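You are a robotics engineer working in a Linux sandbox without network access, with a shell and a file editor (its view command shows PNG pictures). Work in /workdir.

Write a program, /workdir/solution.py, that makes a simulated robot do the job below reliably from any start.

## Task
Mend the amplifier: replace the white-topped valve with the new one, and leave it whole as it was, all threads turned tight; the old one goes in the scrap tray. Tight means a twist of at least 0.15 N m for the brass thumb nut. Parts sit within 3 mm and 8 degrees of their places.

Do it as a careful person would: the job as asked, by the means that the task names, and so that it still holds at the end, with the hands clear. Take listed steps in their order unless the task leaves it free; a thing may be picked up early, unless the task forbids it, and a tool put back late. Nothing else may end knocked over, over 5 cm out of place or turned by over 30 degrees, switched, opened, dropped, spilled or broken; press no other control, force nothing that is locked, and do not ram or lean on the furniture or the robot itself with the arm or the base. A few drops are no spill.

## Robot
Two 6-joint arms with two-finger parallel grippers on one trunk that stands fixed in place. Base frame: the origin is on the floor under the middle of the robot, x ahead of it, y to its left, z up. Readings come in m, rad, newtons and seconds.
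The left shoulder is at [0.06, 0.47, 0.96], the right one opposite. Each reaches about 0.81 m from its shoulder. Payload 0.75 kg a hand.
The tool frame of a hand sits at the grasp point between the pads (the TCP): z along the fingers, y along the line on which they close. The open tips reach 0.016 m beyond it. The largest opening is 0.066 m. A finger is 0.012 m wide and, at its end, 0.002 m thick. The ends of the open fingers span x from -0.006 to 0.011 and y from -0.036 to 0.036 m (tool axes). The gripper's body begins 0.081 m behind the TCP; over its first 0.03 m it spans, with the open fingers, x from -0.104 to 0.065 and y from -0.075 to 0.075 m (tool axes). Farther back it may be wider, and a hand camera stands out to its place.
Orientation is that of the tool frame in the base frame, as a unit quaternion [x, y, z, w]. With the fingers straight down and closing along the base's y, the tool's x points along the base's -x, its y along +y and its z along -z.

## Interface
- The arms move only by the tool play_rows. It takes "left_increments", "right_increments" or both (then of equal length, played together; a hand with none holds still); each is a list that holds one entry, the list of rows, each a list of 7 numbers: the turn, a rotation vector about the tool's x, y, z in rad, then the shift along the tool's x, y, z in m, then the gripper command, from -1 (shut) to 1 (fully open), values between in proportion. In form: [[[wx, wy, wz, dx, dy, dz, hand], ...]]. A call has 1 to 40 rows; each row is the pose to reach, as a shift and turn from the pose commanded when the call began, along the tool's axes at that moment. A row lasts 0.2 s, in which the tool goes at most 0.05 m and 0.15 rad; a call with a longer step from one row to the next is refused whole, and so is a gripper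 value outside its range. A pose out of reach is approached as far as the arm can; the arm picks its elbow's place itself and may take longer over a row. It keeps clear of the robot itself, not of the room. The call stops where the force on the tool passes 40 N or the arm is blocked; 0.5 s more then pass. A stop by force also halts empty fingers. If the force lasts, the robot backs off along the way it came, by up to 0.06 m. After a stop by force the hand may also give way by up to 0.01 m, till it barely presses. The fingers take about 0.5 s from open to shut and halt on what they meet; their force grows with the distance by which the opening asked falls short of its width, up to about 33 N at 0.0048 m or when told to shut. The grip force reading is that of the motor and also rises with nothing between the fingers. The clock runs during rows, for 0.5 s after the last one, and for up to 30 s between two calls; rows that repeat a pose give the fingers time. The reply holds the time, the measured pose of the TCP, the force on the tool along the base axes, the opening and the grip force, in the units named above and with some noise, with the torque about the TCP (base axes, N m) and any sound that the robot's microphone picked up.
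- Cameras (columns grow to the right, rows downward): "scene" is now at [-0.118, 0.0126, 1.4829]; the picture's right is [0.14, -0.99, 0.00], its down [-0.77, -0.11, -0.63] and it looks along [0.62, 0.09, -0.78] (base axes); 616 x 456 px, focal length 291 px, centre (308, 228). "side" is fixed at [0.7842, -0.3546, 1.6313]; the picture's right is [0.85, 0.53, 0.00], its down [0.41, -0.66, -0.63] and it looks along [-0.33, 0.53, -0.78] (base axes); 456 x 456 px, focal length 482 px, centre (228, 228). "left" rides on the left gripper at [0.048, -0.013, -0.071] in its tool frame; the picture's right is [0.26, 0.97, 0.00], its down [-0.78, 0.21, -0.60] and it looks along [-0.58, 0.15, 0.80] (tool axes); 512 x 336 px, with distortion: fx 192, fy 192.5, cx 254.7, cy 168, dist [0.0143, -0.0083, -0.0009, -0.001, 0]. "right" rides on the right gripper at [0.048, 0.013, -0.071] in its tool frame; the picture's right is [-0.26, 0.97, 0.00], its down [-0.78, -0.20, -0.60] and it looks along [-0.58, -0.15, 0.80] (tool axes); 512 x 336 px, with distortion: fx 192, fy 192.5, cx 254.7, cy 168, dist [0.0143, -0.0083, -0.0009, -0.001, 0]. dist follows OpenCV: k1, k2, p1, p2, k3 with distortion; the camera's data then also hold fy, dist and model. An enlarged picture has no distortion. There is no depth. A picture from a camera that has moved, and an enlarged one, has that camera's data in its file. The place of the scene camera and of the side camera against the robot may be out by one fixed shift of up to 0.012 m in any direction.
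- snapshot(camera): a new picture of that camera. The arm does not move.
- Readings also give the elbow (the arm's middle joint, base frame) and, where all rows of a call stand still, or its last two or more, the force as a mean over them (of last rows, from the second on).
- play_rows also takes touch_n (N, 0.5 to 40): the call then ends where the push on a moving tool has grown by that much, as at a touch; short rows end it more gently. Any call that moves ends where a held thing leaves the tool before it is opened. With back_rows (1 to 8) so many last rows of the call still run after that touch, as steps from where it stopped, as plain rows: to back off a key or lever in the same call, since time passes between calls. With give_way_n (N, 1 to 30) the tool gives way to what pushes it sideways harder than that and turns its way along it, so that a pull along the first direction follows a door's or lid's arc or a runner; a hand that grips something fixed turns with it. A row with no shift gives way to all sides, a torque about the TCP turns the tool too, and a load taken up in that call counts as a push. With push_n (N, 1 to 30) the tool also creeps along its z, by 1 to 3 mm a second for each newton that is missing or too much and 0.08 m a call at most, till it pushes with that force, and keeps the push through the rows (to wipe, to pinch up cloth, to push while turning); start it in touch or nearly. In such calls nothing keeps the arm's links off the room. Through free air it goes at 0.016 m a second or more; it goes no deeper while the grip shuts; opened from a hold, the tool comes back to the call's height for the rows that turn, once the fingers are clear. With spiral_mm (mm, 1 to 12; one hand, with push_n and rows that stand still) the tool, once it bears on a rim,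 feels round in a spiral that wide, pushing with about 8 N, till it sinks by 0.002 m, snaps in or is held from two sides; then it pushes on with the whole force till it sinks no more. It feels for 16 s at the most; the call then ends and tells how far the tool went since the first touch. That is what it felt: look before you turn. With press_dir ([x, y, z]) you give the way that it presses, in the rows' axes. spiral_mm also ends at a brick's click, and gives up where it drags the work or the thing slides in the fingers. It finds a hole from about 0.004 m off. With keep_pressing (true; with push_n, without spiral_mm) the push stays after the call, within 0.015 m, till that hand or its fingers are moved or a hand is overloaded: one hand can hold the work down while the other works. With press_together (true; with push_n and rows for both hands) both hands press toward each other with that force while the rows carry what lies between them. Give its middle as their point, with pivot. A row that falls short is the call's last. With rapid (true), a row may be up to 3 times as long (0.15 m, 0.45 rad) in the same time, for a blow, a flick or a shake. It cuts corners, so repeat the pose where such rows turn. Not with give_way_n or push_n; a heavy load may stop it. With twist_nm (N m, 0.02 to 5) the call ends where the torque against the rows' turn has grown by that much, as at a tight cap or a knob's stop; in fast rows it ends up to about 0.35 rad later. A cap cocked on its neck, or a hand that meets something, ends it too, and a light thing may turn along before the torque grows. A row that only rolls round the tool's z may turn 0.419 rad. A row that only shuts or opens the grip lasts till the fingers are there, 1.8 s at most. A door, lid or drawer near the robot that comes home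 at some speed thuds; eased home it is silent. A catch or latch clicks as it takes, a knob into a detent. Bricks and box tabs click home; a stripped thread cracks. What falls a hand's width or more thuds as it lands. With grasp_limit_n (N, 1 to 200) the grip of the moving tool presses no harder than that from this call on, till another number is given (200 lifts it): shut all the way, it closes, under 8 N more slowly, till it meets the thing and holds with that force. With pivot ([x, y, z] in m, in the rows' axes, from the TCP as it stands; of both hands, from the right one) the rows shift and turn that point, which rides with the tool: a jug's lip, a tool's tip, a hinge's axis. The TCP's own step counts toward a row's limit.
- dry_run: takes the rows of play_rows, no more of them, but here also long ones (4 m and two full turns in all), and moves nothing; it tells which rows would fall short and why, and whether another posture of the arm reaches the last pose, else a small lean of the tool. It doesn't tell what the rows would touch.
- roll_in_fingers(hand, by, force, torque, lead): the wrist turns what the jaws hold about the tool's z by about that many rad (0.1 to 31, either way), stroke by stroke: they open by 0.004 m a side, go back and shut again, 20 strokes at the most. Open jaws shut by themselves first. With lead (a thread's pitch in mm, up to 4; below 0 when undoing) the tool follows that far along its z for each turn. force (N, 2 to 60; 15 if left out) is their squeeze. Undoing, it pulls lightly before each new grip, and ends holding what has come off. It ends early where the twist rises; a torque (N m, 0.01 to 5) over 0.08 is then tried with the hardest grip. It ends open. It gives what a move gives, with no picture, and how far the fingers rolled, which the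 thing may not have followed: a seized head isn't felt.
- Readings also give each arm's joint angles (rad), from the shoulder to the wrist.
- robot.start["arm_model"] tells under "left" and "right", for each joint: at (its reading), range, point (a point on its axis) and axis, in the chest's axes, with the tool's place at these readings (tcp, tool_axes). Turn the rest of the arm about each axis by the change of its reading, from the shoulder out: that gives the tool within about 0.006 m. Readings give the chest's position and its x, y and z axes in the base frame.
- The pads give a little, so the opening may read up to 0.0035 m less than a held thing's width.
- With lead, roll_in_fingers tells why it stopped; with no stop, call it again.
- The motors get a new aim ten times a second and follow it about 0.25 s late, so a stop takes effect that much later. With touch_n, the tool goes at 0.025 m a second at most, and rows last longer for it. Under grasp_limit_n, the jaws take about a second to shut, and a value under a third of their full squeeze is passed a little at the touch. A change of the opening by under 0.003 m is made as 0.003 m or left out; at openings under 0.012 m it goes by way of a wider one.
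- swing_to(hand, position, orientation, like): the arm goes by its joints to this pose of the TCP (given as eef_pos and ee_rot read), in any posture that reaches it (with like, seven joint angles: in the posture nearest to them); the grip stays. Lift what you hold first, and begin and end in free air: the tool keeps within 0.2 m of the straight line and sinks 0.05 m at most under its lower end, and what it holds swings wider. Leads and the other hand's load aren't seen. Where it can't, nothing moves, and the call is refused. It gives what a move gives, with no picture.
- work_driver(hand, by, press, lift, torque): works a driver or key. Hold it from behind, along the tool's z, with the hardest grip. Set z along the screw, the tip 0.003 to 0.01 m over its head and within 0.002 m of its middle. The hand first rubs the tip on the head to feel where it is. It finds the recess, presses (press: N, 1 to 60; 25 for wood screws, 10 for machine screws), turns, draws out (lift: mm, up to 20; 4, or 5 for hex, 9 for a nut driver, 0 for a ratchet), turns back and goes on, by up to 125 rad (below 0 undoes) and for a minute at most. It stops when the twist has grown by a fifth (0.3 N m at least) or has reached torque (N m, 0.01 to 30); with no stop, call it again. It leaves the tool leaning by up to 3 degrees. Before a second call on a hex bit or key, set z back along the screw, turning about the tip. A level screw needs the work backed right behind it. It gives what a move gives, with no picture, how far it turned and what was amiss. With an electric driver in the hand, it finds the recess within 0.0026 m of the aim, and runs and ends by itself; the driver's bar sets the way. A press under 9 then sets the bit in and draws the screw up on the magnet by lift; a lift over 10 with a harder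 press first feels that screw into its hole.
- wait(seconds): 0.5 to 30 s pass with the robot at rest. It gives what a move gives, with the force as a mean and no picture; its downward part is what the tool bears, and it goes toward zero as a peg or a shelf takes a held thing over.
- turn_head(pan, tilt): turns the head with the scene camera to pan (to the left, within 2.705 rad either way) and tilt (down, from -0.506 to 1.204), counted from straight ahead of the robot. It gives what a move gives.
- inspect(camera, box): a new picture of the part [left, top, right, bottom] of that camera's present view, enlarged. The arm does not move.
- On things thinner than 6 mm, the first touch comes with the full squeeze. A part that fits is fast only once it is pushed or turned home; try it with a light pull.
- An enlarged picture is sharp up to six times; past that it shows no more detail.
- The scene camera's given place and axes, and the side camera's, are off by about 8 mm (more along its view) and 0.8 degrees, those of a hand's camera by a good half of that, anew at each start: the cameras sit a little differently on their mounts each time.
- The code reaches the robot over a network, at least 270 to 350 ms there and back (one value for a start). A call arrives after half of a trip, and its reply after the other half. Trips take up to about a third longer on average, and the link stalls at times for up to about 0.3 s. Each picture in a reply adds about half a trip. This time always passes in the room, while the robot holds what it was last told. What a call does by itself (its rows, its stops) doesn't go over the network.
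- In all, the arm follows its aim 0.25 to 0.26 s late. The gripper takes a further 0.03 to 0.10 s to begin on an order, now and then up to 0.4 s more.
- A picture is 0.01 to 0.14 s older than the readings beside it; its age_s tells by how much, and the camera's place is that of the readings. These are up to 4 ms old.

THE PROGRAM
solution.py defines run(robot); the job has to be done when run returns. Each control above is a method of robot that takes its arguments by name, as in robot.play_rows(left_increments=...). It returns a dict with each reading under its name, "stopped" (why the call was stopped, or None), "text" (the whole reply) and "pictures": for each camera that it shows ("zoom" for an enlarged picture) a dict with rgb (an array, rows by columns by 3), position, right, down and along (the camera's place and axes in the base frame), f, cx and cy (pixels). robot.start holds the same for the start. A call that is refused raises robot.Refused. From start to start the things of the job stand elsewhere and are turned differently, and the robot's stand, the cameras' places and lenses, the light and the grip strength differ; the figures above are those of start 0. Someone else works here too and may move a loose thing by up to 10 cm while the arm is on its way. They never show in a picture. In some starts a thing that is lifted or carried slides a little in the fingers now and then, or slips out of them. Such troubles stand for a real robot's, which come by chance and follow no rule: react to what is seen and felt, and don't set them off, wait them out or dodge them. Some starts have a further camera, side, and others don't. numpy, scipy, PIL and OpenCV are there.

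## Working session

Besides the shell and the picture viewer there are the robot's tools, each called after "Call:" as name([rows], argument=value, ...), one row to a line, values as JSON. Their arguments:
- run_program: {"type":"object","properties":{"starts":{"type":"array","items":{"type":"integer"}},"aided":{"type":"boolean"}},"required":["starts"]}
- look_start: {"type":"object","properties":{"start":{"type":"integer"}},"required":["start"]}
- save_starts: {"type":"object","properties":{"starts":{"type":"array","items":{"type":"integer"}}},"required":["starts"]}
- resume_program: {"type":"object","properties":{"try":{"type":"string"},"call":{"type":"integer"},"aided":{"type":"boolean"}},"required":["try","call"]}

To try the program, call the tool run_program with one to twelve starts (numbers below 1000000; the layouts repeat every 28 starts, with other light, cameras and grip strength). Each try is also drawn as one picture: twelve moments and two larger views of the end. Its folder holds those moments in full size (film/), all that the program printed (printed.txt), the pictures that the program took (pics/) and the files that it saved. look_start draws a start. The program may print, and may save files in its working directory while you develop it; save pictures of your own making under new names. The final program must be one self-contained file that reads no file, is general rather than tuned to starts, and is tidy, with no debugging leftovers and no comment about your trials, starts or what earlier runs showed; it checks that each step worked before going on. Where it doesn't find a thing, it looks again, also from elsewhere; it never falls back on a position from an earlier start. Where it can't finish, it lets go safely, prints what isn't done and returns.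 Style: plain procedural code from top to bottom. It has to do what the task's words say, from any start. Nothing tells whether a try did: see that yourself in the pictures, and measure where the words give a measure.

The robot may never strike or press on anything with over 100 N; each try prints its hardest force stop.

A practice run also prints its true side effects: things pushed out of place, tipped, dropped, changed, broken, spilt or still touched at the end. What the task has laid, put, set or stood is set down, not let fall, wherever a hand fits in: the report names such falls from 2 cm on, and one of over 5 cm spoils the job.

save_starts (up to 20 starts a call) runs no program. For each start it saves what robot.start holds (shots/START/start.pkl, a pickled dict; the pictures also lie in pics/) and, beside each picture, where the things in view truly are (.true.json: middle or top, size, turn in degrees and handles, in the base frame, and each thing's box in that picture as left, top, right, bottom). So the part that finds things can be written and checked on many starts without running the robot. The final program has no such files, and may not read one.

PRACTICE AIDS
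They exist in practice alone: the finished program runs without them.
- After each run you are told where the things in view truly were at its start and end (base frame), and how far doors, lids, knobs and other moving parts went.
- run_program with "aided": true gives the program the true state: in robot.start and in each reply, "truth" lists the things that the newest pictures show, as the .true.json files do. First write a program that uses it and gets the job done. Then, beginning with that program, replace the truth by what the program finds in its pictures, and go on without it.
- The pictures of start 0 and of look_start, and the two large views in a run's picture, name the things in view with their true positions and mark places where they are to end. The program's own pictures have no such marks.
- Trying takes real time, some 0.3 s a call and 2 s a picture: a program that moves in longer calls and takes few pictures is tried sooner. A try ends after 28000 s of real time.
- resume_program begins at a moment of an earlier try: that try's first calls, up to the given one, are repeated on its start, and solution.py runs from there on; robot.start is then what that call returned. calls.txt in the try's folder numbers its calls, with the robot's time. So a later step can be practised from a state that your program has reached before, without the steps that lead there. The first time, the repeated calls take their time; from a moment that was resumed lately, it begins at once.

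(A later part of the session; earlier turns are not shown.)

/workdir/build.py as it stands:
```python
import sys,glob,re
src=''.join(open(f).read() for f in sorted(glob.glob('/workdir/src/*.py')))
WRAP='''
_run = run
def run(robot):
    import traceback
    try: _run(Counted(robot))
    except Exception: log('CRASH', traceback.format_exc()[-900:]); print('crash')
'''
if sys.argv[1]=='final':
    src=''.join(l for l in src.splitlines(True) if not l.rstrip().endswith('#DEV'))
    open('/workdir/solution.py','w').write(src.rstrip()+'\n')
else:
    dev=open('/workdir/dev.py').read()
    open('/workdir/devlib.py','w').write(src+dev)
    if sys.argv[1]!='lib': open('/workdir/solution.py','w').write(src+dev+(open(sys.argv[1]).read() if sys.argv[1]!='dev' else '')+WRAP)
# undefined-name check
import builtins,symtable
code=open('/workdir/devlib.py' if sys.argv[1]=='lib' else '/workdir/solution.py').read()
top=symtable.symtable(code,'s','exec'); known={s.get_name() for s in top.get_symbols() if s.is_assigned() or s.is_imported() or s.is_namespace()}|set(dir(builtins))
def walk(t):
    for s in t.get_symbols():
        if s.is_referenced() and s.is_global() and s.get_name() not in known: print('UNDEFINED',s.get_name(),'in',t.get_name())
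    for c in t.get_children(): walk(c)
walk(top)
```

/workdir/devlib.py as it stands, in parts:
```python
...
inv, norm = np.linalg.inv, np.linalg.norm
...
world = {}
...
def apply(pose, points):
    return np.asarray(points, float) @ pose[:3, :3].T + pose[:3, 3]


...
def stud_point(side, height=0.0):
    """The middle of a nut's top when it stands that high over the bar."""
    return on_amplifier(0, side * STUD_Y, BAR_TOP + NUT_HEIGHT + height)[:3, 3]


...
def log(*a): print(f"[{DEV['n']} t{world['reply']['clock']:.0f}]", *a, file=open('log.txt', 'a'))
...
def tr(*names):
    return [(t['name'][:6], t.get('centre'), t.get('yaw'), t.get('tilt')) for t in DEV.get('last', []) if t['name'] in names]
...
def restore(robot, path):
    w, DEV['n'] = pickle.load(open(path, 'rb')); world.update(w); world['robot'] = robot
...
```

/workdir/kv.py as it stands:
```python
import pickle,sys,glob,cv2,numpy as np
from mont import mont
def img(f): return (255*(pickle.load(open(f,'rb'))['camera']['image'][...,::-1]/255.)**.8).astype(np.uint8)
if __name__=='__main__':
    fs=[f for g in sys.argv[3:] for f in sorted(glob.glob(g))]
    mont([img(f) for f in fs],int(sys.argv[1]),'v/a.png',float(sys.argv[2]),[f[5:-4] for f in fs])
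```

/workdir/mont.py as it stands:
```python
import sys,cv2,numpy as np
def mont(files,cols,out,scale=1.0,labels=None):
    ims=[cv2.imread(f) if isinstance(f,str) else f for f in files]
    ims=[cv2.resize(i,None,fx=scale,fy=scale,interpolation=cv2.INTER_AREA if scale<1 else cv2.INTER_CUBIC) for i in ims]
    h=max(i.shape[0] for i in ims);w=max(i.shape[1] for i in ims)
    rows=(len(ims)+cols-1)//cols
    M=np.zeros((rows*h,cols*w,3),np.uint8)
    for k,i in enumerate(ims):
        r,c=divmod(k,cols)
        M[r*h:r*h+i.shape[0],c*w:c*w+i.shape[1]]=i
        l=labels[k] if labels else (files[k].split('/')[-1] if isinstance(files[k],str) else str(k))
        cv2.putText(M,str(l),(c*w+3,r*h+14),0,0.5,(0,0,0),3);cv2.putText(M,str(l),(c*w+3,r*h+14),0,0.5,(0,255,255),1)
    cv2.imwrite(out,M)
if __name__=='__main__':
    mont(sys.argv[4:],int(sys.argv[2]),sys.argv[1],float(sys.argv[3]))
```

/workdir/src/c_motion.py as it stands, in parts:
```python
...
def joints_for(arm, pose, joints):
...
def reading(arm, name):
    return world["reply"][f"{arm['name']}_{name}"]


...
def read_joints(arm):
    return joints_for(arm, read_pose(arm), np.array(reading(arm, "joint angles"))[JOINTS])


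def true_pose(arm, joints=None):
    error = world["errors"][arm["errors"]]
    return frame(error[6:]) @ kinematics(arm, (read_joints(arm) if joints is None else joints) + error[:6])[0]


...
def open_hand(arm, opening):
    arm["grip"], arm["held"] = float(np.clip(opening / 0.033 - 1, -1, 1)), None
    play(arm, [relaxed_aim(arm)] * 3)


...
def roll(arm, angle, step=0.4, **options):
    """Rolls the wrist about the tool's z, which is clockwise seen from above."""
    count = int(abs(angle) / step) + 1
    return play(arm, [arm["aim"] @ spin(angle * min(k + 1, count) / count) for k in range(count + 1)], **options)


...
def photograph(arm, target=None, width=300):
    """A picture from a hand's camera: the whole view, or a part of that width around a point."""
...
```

```bash
cd /workdir && d=$(ls -d runs/* | tail -1); echo $d; grep -v "fingers\|candidate\|gripped" $d/log.txt | cut -c1-175; python3 kv.py 1 1 "$d/k*studzoom.pkl"
```

```text
runs/024_start0
[84 t156] amp 0.79
[84 t156] surprise [0.9 0.9 0.3] [-0.33  0.02  0.17]
[85 t156] held [-0.6198  1.405   6.9695] [-0.0051 -0.012  -0.9999] 0.7284578731635059
[89 t163] move 3 [-0.2  0.1 -0.8  3.4  4.5 -2.8]
[90 t163] hover l p [  1.6  85.3 184.8] q6 2.86 lead [ -1 -26   0   1  -4   0] F [11.2, -7.2, 0.2] T [0.23, 0.21, 0.0] w 0.0224 18.6
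[90 t163]      nut [ 0.2 -0.2 12.2] [-0.1 -0.3 -0. ] q0.74 ([0.431, 0.224, 0.952], -26.0, 1)
[90 t163] CHECKPOINT hover
[91 t165]    advance [428.9 224.6 961.4] -0.1 [3.3, -0.7, 5.2]
[92 t166]    advance [429.  225.4 958.7] -0.4 [2.9, -1.7, 4.8]
[93 t167]    advance [428.9 225.1 957.1] 0.4 [3.3, -1.9, 11.5]
[94 t169]    advance [429.  225.1 957. ] 2.7 [6.3, -4.6, 17.0]
[95 t169] down l p [  1.4  85.4 177.9] q6 2.86 lead [ -1  15   9   1 -10   0] F [6.3, -4.6, 17.0] T [0.19, 0.38, -0.01] w 0.0224 18.8
[95 t169]      nut [-0.3  0.4  5.6] [-0.2  0.2 -0. ] q0.75 ([0.43, 0.225, 0.945], -27.0, 0)
[97 t173] turned l p [  0.7  85.4 177.9] q6 1.45 lead [  1 -15   1   1  -2  -5] F [5.2, -1.9, -3.4] T [-0.09, -0.34, 0.04] w 0.0224 18.7
[97 t173]      nut [0.  1.5 5.6] [-0.4  0.5 -0. ] q0.70 ([0.43, 0.225, 0.945], -107.0, 0)
[99 t177] turned l p [  0.5  86.2 177.4] q6 0.05 lead [  3  12 -10   2  -2  -7] F [-14.6, 9.9, -3.4] T [-0.32, -0.17, 0.07] w 0.0224 19.0
[99 t177]      nut [1.4 0.9 5.3] [0.1 0.4 0. ] q0.63 ([0.43, 0.225, 0.944], 173.0, 0)
[101 t181] turned l p [  1.   86.2 177.3] q6 -1.34 lead [ 4  5  2  0 -5 -9] F [-2.7, 1.0, 0.4] T [-0.06, 0.22, 0.07] w 0.0224 18.8
[101 t181]      nut [ 0.9 -0.4  5.3] [-0.1  0.1 -0. ] q0.59 ([0.43, 0.225, 0.944], 94.0, 0)
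[103 t185] turned l p [  1.7  85.8 177.1] q6 -2.74 lead [  6 -24   3   2  -4  -4] F [10.7, -5.8, -1.7] T [0.23, 0.07, 0.03] w 0.0224 18.2
[103 t185]      nut [-0.1  0.   5.1] [-0.4 -0.1  0. ] q0.63 ([0.43, 0.225, 0.944], 14.0, 0)
[106 t193] move 0 [ 0.2 -0.9  0.6  0.8 -3.7  1.7]
[109 t202] on 0 l p [  0.2  86.  176.6] q6 -2.84 lead [ 2 -7 -4 -1  0 -7] F [-1.0, -0.1, 0.2] T [-0.17, 0.0, 0.08] w 0.0228 6.8
[109 t202]      nut [-0.2  0.1  4.2] [-0.3  0.1  0. ] q0.62 ([0.43, 0.225, 0.943], 53.0, 0)
[113 t211] move 1 [ 0.9  0.1  0.2 -1.8  0.   1.8]
[116 t220] on 1 l p [  0.7  85.9 176.8] q6 -2.84 lead [  3  -6  -2   1   2 -11] F [3.8, 0.1, 0.8] T [-0.06, -0.02, 0.03] w 0.0228 6.2
[116 t220]      nut [-0.4 -0.1  3.4] [-0.2 -0.1 -0. ] q0.65 ([0.43, 0.225, 0.942], 99.0, 0)
[119 t227] move 0 [-0.4  0.2  0.3  1.7  2.7 -2.6]
[122 t238] on 2 l p [  0.7  86.  175.7] q6 -2.84 lead [ 3 -7  0 -2 -7 -5] F [-7.4, 5.9, -1.4] T [-0.24, -0.18, 0.07] w 0.0228 6.2
[122 t238]      nut [-0.7 -0.2  2.3] [-0.2  0.  -0. ] q0.63 ([0.43, 0.225, 0.941], 144.0, 0)
[126 t246] move 1 [-0.1 -0.2  1.2 -2.7 -6.3 -2.7]
[129 t253] on 3 l p [  0.7  85.8 173.1] q6 -2.84 lead [ 1 -7 -2  2  0 -5] F [5.6, -2.2, 0.0] T [0.23, 0.18, 0.04] w 0.0228 5.9
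[129 t253]      nut [-0.2 -0.2  1.5] [-0.2 -0.  -0. ] q0.63 ([0.43, 0.225, 0.941], -172.0, 0)
[133 t262] move 1 [ 0.4  0.7  0.3 -0.  -5.4  4.5]
[134 t264] CHECKPOINT nearly
[136 t271] on 4 l p [  0.8  85.9 173.2] q6 -2.84 lead [ 4 -9  1  4 -1 -6] F [5.3, -1.8, -0.3] T [0.18, 0.07, 0.03] w 0.023 4.4
[136 t271]      nut [-0.3 -0.   0.4] [-0.2  0.1 -0. ] q0.62 ([0.43, 0.225, 0.94], -126.0, 0)
[139 t278] move 0 [-0.2 -0.3 -0.7 -2.7 -1.8  1.9]
[141 t286] SAID left stopped in row 17 (left hand): the torque grew by the amount asked; the commanded pose is now the measured one :: stopped in row 17 (left hand): the torqu
[142 t286] on 5 l p [  1.4  86.4 173. ] q6 -1.92 lead [0 0 0 0 0 0] F [5.6, -4.1, 3.0] T [0.2, 0.25, -0.07] w 0.023 6.5
[142 t286]      nut [ 0.3 -0.2 -0.2] [ 0. -0.  0.] q0.68 ([0.43, 0.225, 0.939], -28.0, 0)
[147 t295] move 2 [ 0.3 -0.1 -0.1  0.5  2.7  1.4]
[148 t297] CHECKPOINT snug
[149 t298] q6 -0.0370 lead -14.1 [0.08, 0.11, 0.11]
[150 t299] q6 -0.0519 lead -14.1 [-0.13, -0.04, 0.11]
[151 t300] q6 -0.0721 lead -9.0 [-0.2, -0.17, 0.06]
[152 t302] q6 -0.0895 lead -6.5 [-0.29, -0.18, -0.01]
[153 t303] q6 -0.1057 lead -5.3 [-0.28, -0.19, 0.01]
[154 t304] q6 -0.1166 lead -9.4 [-0.2, -0.12, 0.01]
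[155 t306] q6 -0.1341 lead -6.9 [-0.24, -0.25, -0.01]
[156 t307] q6 -0.1515 lead -4.5 [-0.27, -0.17, 0.01]
[157 t308] q6 -0.1642 lead -6.8 [-0.31, -0.18, -0.02]
[158 t309] q6 -0.1784 lead -7.6 [-0.24, -0.21, -0.01]
[159 t311] q6 -0.1956 lead -5.4 [-0.24, -0.2, 0.04]
[160 t312] q6 -0.2065 lead -9.5 [0.18, 0.29, 0.06]
[161 t313] q6 -0.2193 lead -11.7 [-0.15, -0.28, 0.03]
[162 t315] q6 -0.2354 lead -10.6 [0.14, -0.09, 0.06]
[163 t316] q6 -0.2403 lead -20.7 [-0.16, 0.17, 0.11]
[164 t317] q6 -0.2574 lead -18.6 [-0.08, 0.32, 0.17]
[165 t317] end l p [ -1.1  87.8 172.1] q6 -0.26 lead [  3  -8   2   2  -5 -19] F [5.5, -1.5, 0.9] T [-0.08, 0.32, 0.17] w 0.0223 33.2
[165 t317]      nut [ 1.1  0.4 -0.1] [ 0.1  0.1 -0. ] q0.67 ([0.43, 0.225, 0.939], -28.0, 0)
```

```bash
cd /workdir && cat > e7.py <<'E'
def run(robot):
    restore(robot,'/workdir/runs/024_start0/cp_snug.pkl'); L=world['left']; side=1
    for i in range(60):
        roll(L, 0.025); p=apply(inv(world['amplifier']),true_pose(L)[:3,3])*1e3; t=''
        if i%6==5:
            photograph(L, stud_point(1),130); t=[x for x in tr('brass thumb nut') if abs(x[1][1]-stud_point(side)[1])<.03][0][1:]
        log('q6 %.3f'%read_joints(L)[5], 'lead %.0f'%((joints_for(L, L['aim'], read_joints(L)) - read_joints(L))[5]*1e3), reading(L,'torque')[2],reading(L,'width'),np.round(p,1),t)
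    open_hand(L,.04)
E
python3 build.py e7.py
```

```text
(no output)
```

Call:
resume_program(try="024_start0", call=148, aided=true)

```text
start 0: the program ran to its end; ended at 382 s after 71 calls; force stops 0; side effects: none; picture: runs/025_start0/film.png
truly, at the start (base frame, m): retainer bar middle [0.43, 0.14, 0.928], turned -90.0 degrees; valve middle [0.43, 0.172, 0.882], turned -90.0 degrees; valve middle [0.563, -0.112, 0.806], turned -53.0 degrees; brass thumb nut middle [0.43, 0.225, 0.939], turned -90.0 degrees; brass thumb nut middle [0.43, 0.055, 0.939], turned -90.0 degrees; white-topped valve middle [0.43, 0.108, 0.882], turned -90.0 degrees; scrap top [0.4, -0.07, 0.796], turned -90.0 degrees; scrap tray middle [0.4, -0.07, 0.807], turned -90.0 degrees; amplifier chassis middle [0.464, 0.14, 0.865], turned -90.0 degrees; service work board middle [0.46, 0.13, 0.793], turned -90.0 degrees
truly, at the end (base frame, m): retainer bar middle [0.43, 0.139, 0.928], turned -90.0 degrees; valve middle [0.43, 0.171, 0.882], turned -90.0 degrees; valve middle [0.562, -0.112, 0.806], turned -53.0 degrees; brass thumb nut middle [0.43, 0.224, 0.939], turned -48.0 degrees; brass thumb nut middle [0.43, 0.054, 0.939], turned -90.0 degrees; white-topped valve middle [0.43, 0.107, 0.882], turned -90.0 degrees; scrap top [0.4, -0.071, 0.796], turned -90.0 degrees; amplifier chassis middle [0.464, 0.139, 0.865], turned -90.0 degrees; service work board middle [0.46, 0.129, 0.793], turned -90.0 degrees; cavity cover middle [0.753, 0.19, 0.932], turned -90.0 degrees; scrap tray middle [0.4, -0.071, 0.807], turned -90.0 degrees; job sheet middle [0.45, -0.365, 0.781], its own corners [[0.365, -0.332, 0.78], [0.391, -0.434, 0.781], [0.534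, -0.398, 0.78], [0.509, -0.296, 0.78]], 100% lying open; truss rod wrench middle [0.651, 0.479, 0.8], turned -8.0 degrees; dusting cloth middle [0.699, 0.492, 0.842], its own corners [[0.657, 0.488, 0.81], [0.704, 0.442, 0.838], [0.76, 0.51, 0.845], [0.702, 0.472, 0.843]], 66% lying open; polishing rag middle [0.731, 0.47, 0.843], its own corners [[0.659, 0.469, 0.843], [0.736, 0.438, 0.817], [0.791, 0.477, 0.822], [0.731, 0.475, 0.845]], 80% lying open; fret eraser box middle [0.725, 0.488, 0.817], turned -90.0 degrees
```

```bash
cd /workdir && d=$(ls -d runs/* | tail -1); echo $d; cut -d' ' -f3- $d/log.txt | cut -c1-175; tail -3 $d/calls.txt | cut -c1-200
```

```text
runs/025_start0
q6 -0.044 lead -17 0.15 0.0236 [  0.3  86.3 172.1] 
q6 -0.074 lead -12 0.09 0.0235 [  0.1  86.5 172.1] 
q6 -0.109 lead -2 0.01 0.0231 [ -0.2  86.8 172.1] 
q6 -0.129 lead -7 0.05 0.023 [ -0.4  87.  172.1] 
q6 -0.155 lead -6 -0.03 0.0228 [ -0.6  87.2 172.1] 
q6 -0.177 lead -9 0.01 0.0226 [ -0.7  87.3 172.1] ([0.43, 0.225, 0.939], -28.0, 0)
q6 -0.199 lead -12 0.02 0.0224 [ -0.9  87.5 172.1] 
q6 -0.222 lead -14 0.08 0.0223 [ -0.9  87.7 172.1] 
q6 -0.248 lead -13 0.1 0.0223 [ -0.8  87.7 172.1] 
q6 -0.266 lead -20 0.15 0.0223 [ -1.   87.8 172.1] 
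q6 -0.293 lead -18 0.15 0.0221 [ -0.9  88.1 172.2] 
q6 -0.309 lead -27 0.19 0.0221 [ -0.9  88.1 172.2] ([0.43, 0.225, 0.939], -29.0, 0)
q6 -0.341 lead -20 0.2 0.0221 [ -0.7  88.  172.2] 
q6 -0.366 lead -20 0.2 0.0221 [ -0.9  88.1 172.3] 
q6 -0.387 lead -24 0.24 0.0221 [ -0.9  88.2 172.3] 
q6 -0.411 lead -25 0.18 0.0221 [ -0.9  88.3 172.3] 
q6 -0.430 lead -30 0.25 0.0221 [ -0.9  88.3 172.3] 
q6 -0.460 lead -26 0.18 0.0221 [ -0.8  88.4 172.3] ([0.43, 0.225, 0.939], -34.0, 0)
q6 -0.482 lead -29 0.24 0.0221 [ -1.   88.5 172.3] 
q6 -0.503 lead -33 0.28 0.0223 [ -0.7  88.4 172.3] 
q6 -0.533 lead -28 0.28 0.0223 [ -1.   88.5 172.4] 
q6 -0.552 lead -34 0.29 0.0223 [ -0.7  88.5 172.3] 
q6 -0.580 lead -31 0.36 0.0223 [ -1.   88.6 172.3] 
q6 -0.597 lead -38 0.33 0.0223 [ -0.8  88.6 172.2] ([0.43, 0.225, 0.939], -38.0, 0)
q6 -0.631 lead -30 0.35 0.0223 [ -0.8  88.8 172.2] 
q6 -0.643 lead -43 0.38 0.0223 [ -0.8  88.8 172.2] 
q6 -0.681 lead -30 0.35 0.0224 [ -0.8  89.1 172.2] 
q6 -0.707 lead -29 0.36 0.0224 [ -0.7  89.3 172.3] 
q6 -0.729 lead -32 0.34 0.0224 [ -0.8  89.5 172.3] 
q6 -0.759 lead -27 0.29 0.0224 [ -0.9  89.7 172.4] ([0.43, 0.225, 0.939], -41.0, 0)
q6 -0.785 lead -26 0.21 0.0224 [ -0.8  89.9 172.3] 
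q6 -0.816 lead -20 0.18 0.0221 [ -0.7  90.4 172.3] 
q6 -0.842 lead -19 0.21 0.0221 [ -0.6  90.5 172.3] 
q6 -0.873 lead -13 -0.01 0.0211 [  0.1  91.7 172.3] 
q6 -0.900 lead -11 0.0 0.0202 [  0.1  92.7 172.2] 
q6 -0.925 lead -10 -0.02 0.0197 [  0.2  93.2 172.2] ([0.43, 0.225, 0.939], -41.0, 0)
q6 -0.953 lead -7 -0.01 0.0192 [  0.3  93.7 172.1] 
q6 -0.981 lead -5 0.02 0.0189 [  0.4  94.1 172.1] 
q6 -1.002 lead -9 0.07 0.0187 [  0.5  94.3 172.4] 
q6 -1.022 lead -14 0.08 0.0185 [  0.6  94.6 172.4] 
q6 -1.040 lead -21 0.2 0.0184 [  0.9  94.8 172.4] 
q6 -1.062 lead -24 0.18 0.018 [  0.9  95.  172.3] ([0.43, 0.224, 0.939], -41.0, 0)
q6 -1.093 lead -17 0.23 0.0175 [  1.1  95.5 172.3] 
q6 -1.110 lead -26 0.2 0.0173 [  1.5  95.9 172.2] 
q6 -1.124 lead -36 0.4 0.0177 [  1.4  96.  172.3] 
q6 -1.146 lead -40 0.48 0.0177 [  1.5  96.1 172.3] 
q6 -1.170 lead -41 0.55 0.0177 [  1.7  96.1 172.3] 
q6 -1.194 lead -42 0.57 0.0177 [  1.9  96.1 172.3] ([0.43, 0.224, 0.939], -45.0, 0)
q6 -1.215 lead -46 0.53 0.0177 [  1.9  95.9 172.5] 
q6 -1.241 lead -45 0.52 0.0177 [  2.2  95.9 172.5] 
q6 -1.266 lead -45 0.58 0.0177 [  2.6  96.  172.4] 
q6 -1.326 lead -10 0.1 0.0143 [  4.5  97.3 172.7] 
q6 -1.348 lead -13 0.08 0.0138 [  4.9  97.4 172.7] 
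q6 -1.374 lead -12 0.14 0.0133 [  5.2  97.7 172.6] ([0.43, 0.224, 0.939], -48.0, 0)
q6 -1.396 lead -15 0.08 0.0128 [  5.5  97.7 172.7] 
q6 -1.416 lead -19 0.08 0.0122 [  5.6  97.8 172.7] 
q6 -1.448 lead -13 0.1 0.0117 [  6.3  97.8 172.9] 
q6 -1.470 lead -16 0.09 0.0114 [  6.5  97.8 172.9] 
q6 -1.492 lead -19 0.16 0.0111 [  6.7  97.8 172.9] 
q6 -1.518 lead -18 0.19 0.0105 [  6.8  97.7 173.1] ([0.43, 0.224, 0.939], -48.0, 0)
217 380.0 s play_rows
218 380.5 s inspect
219 382.2 s play_rows
```

```bash
cd /workdir && ls runs/012_start0/pics runs/013_start0/pics | grep png | tr '\n' ' '; python3 - <<'E'
from kv import *
f=[img(glob.glob('runs/024_start0/k*studzoom.pkl')[0])]+sorted(glob.glob('runs/013_start0/pics/*.png'))[:5]
mont(f,3,'v/a.png',1.0)
E
```

```text
000_left.png 000_right.png 000_scene.png 000_side.png 086_left.png 090_left.png 094_left.png 095_zoom.png 105_left.png 106_zoom.png 110_left.png 114_left.png 125_left.png 126_zoom.png 129_right.png 
```

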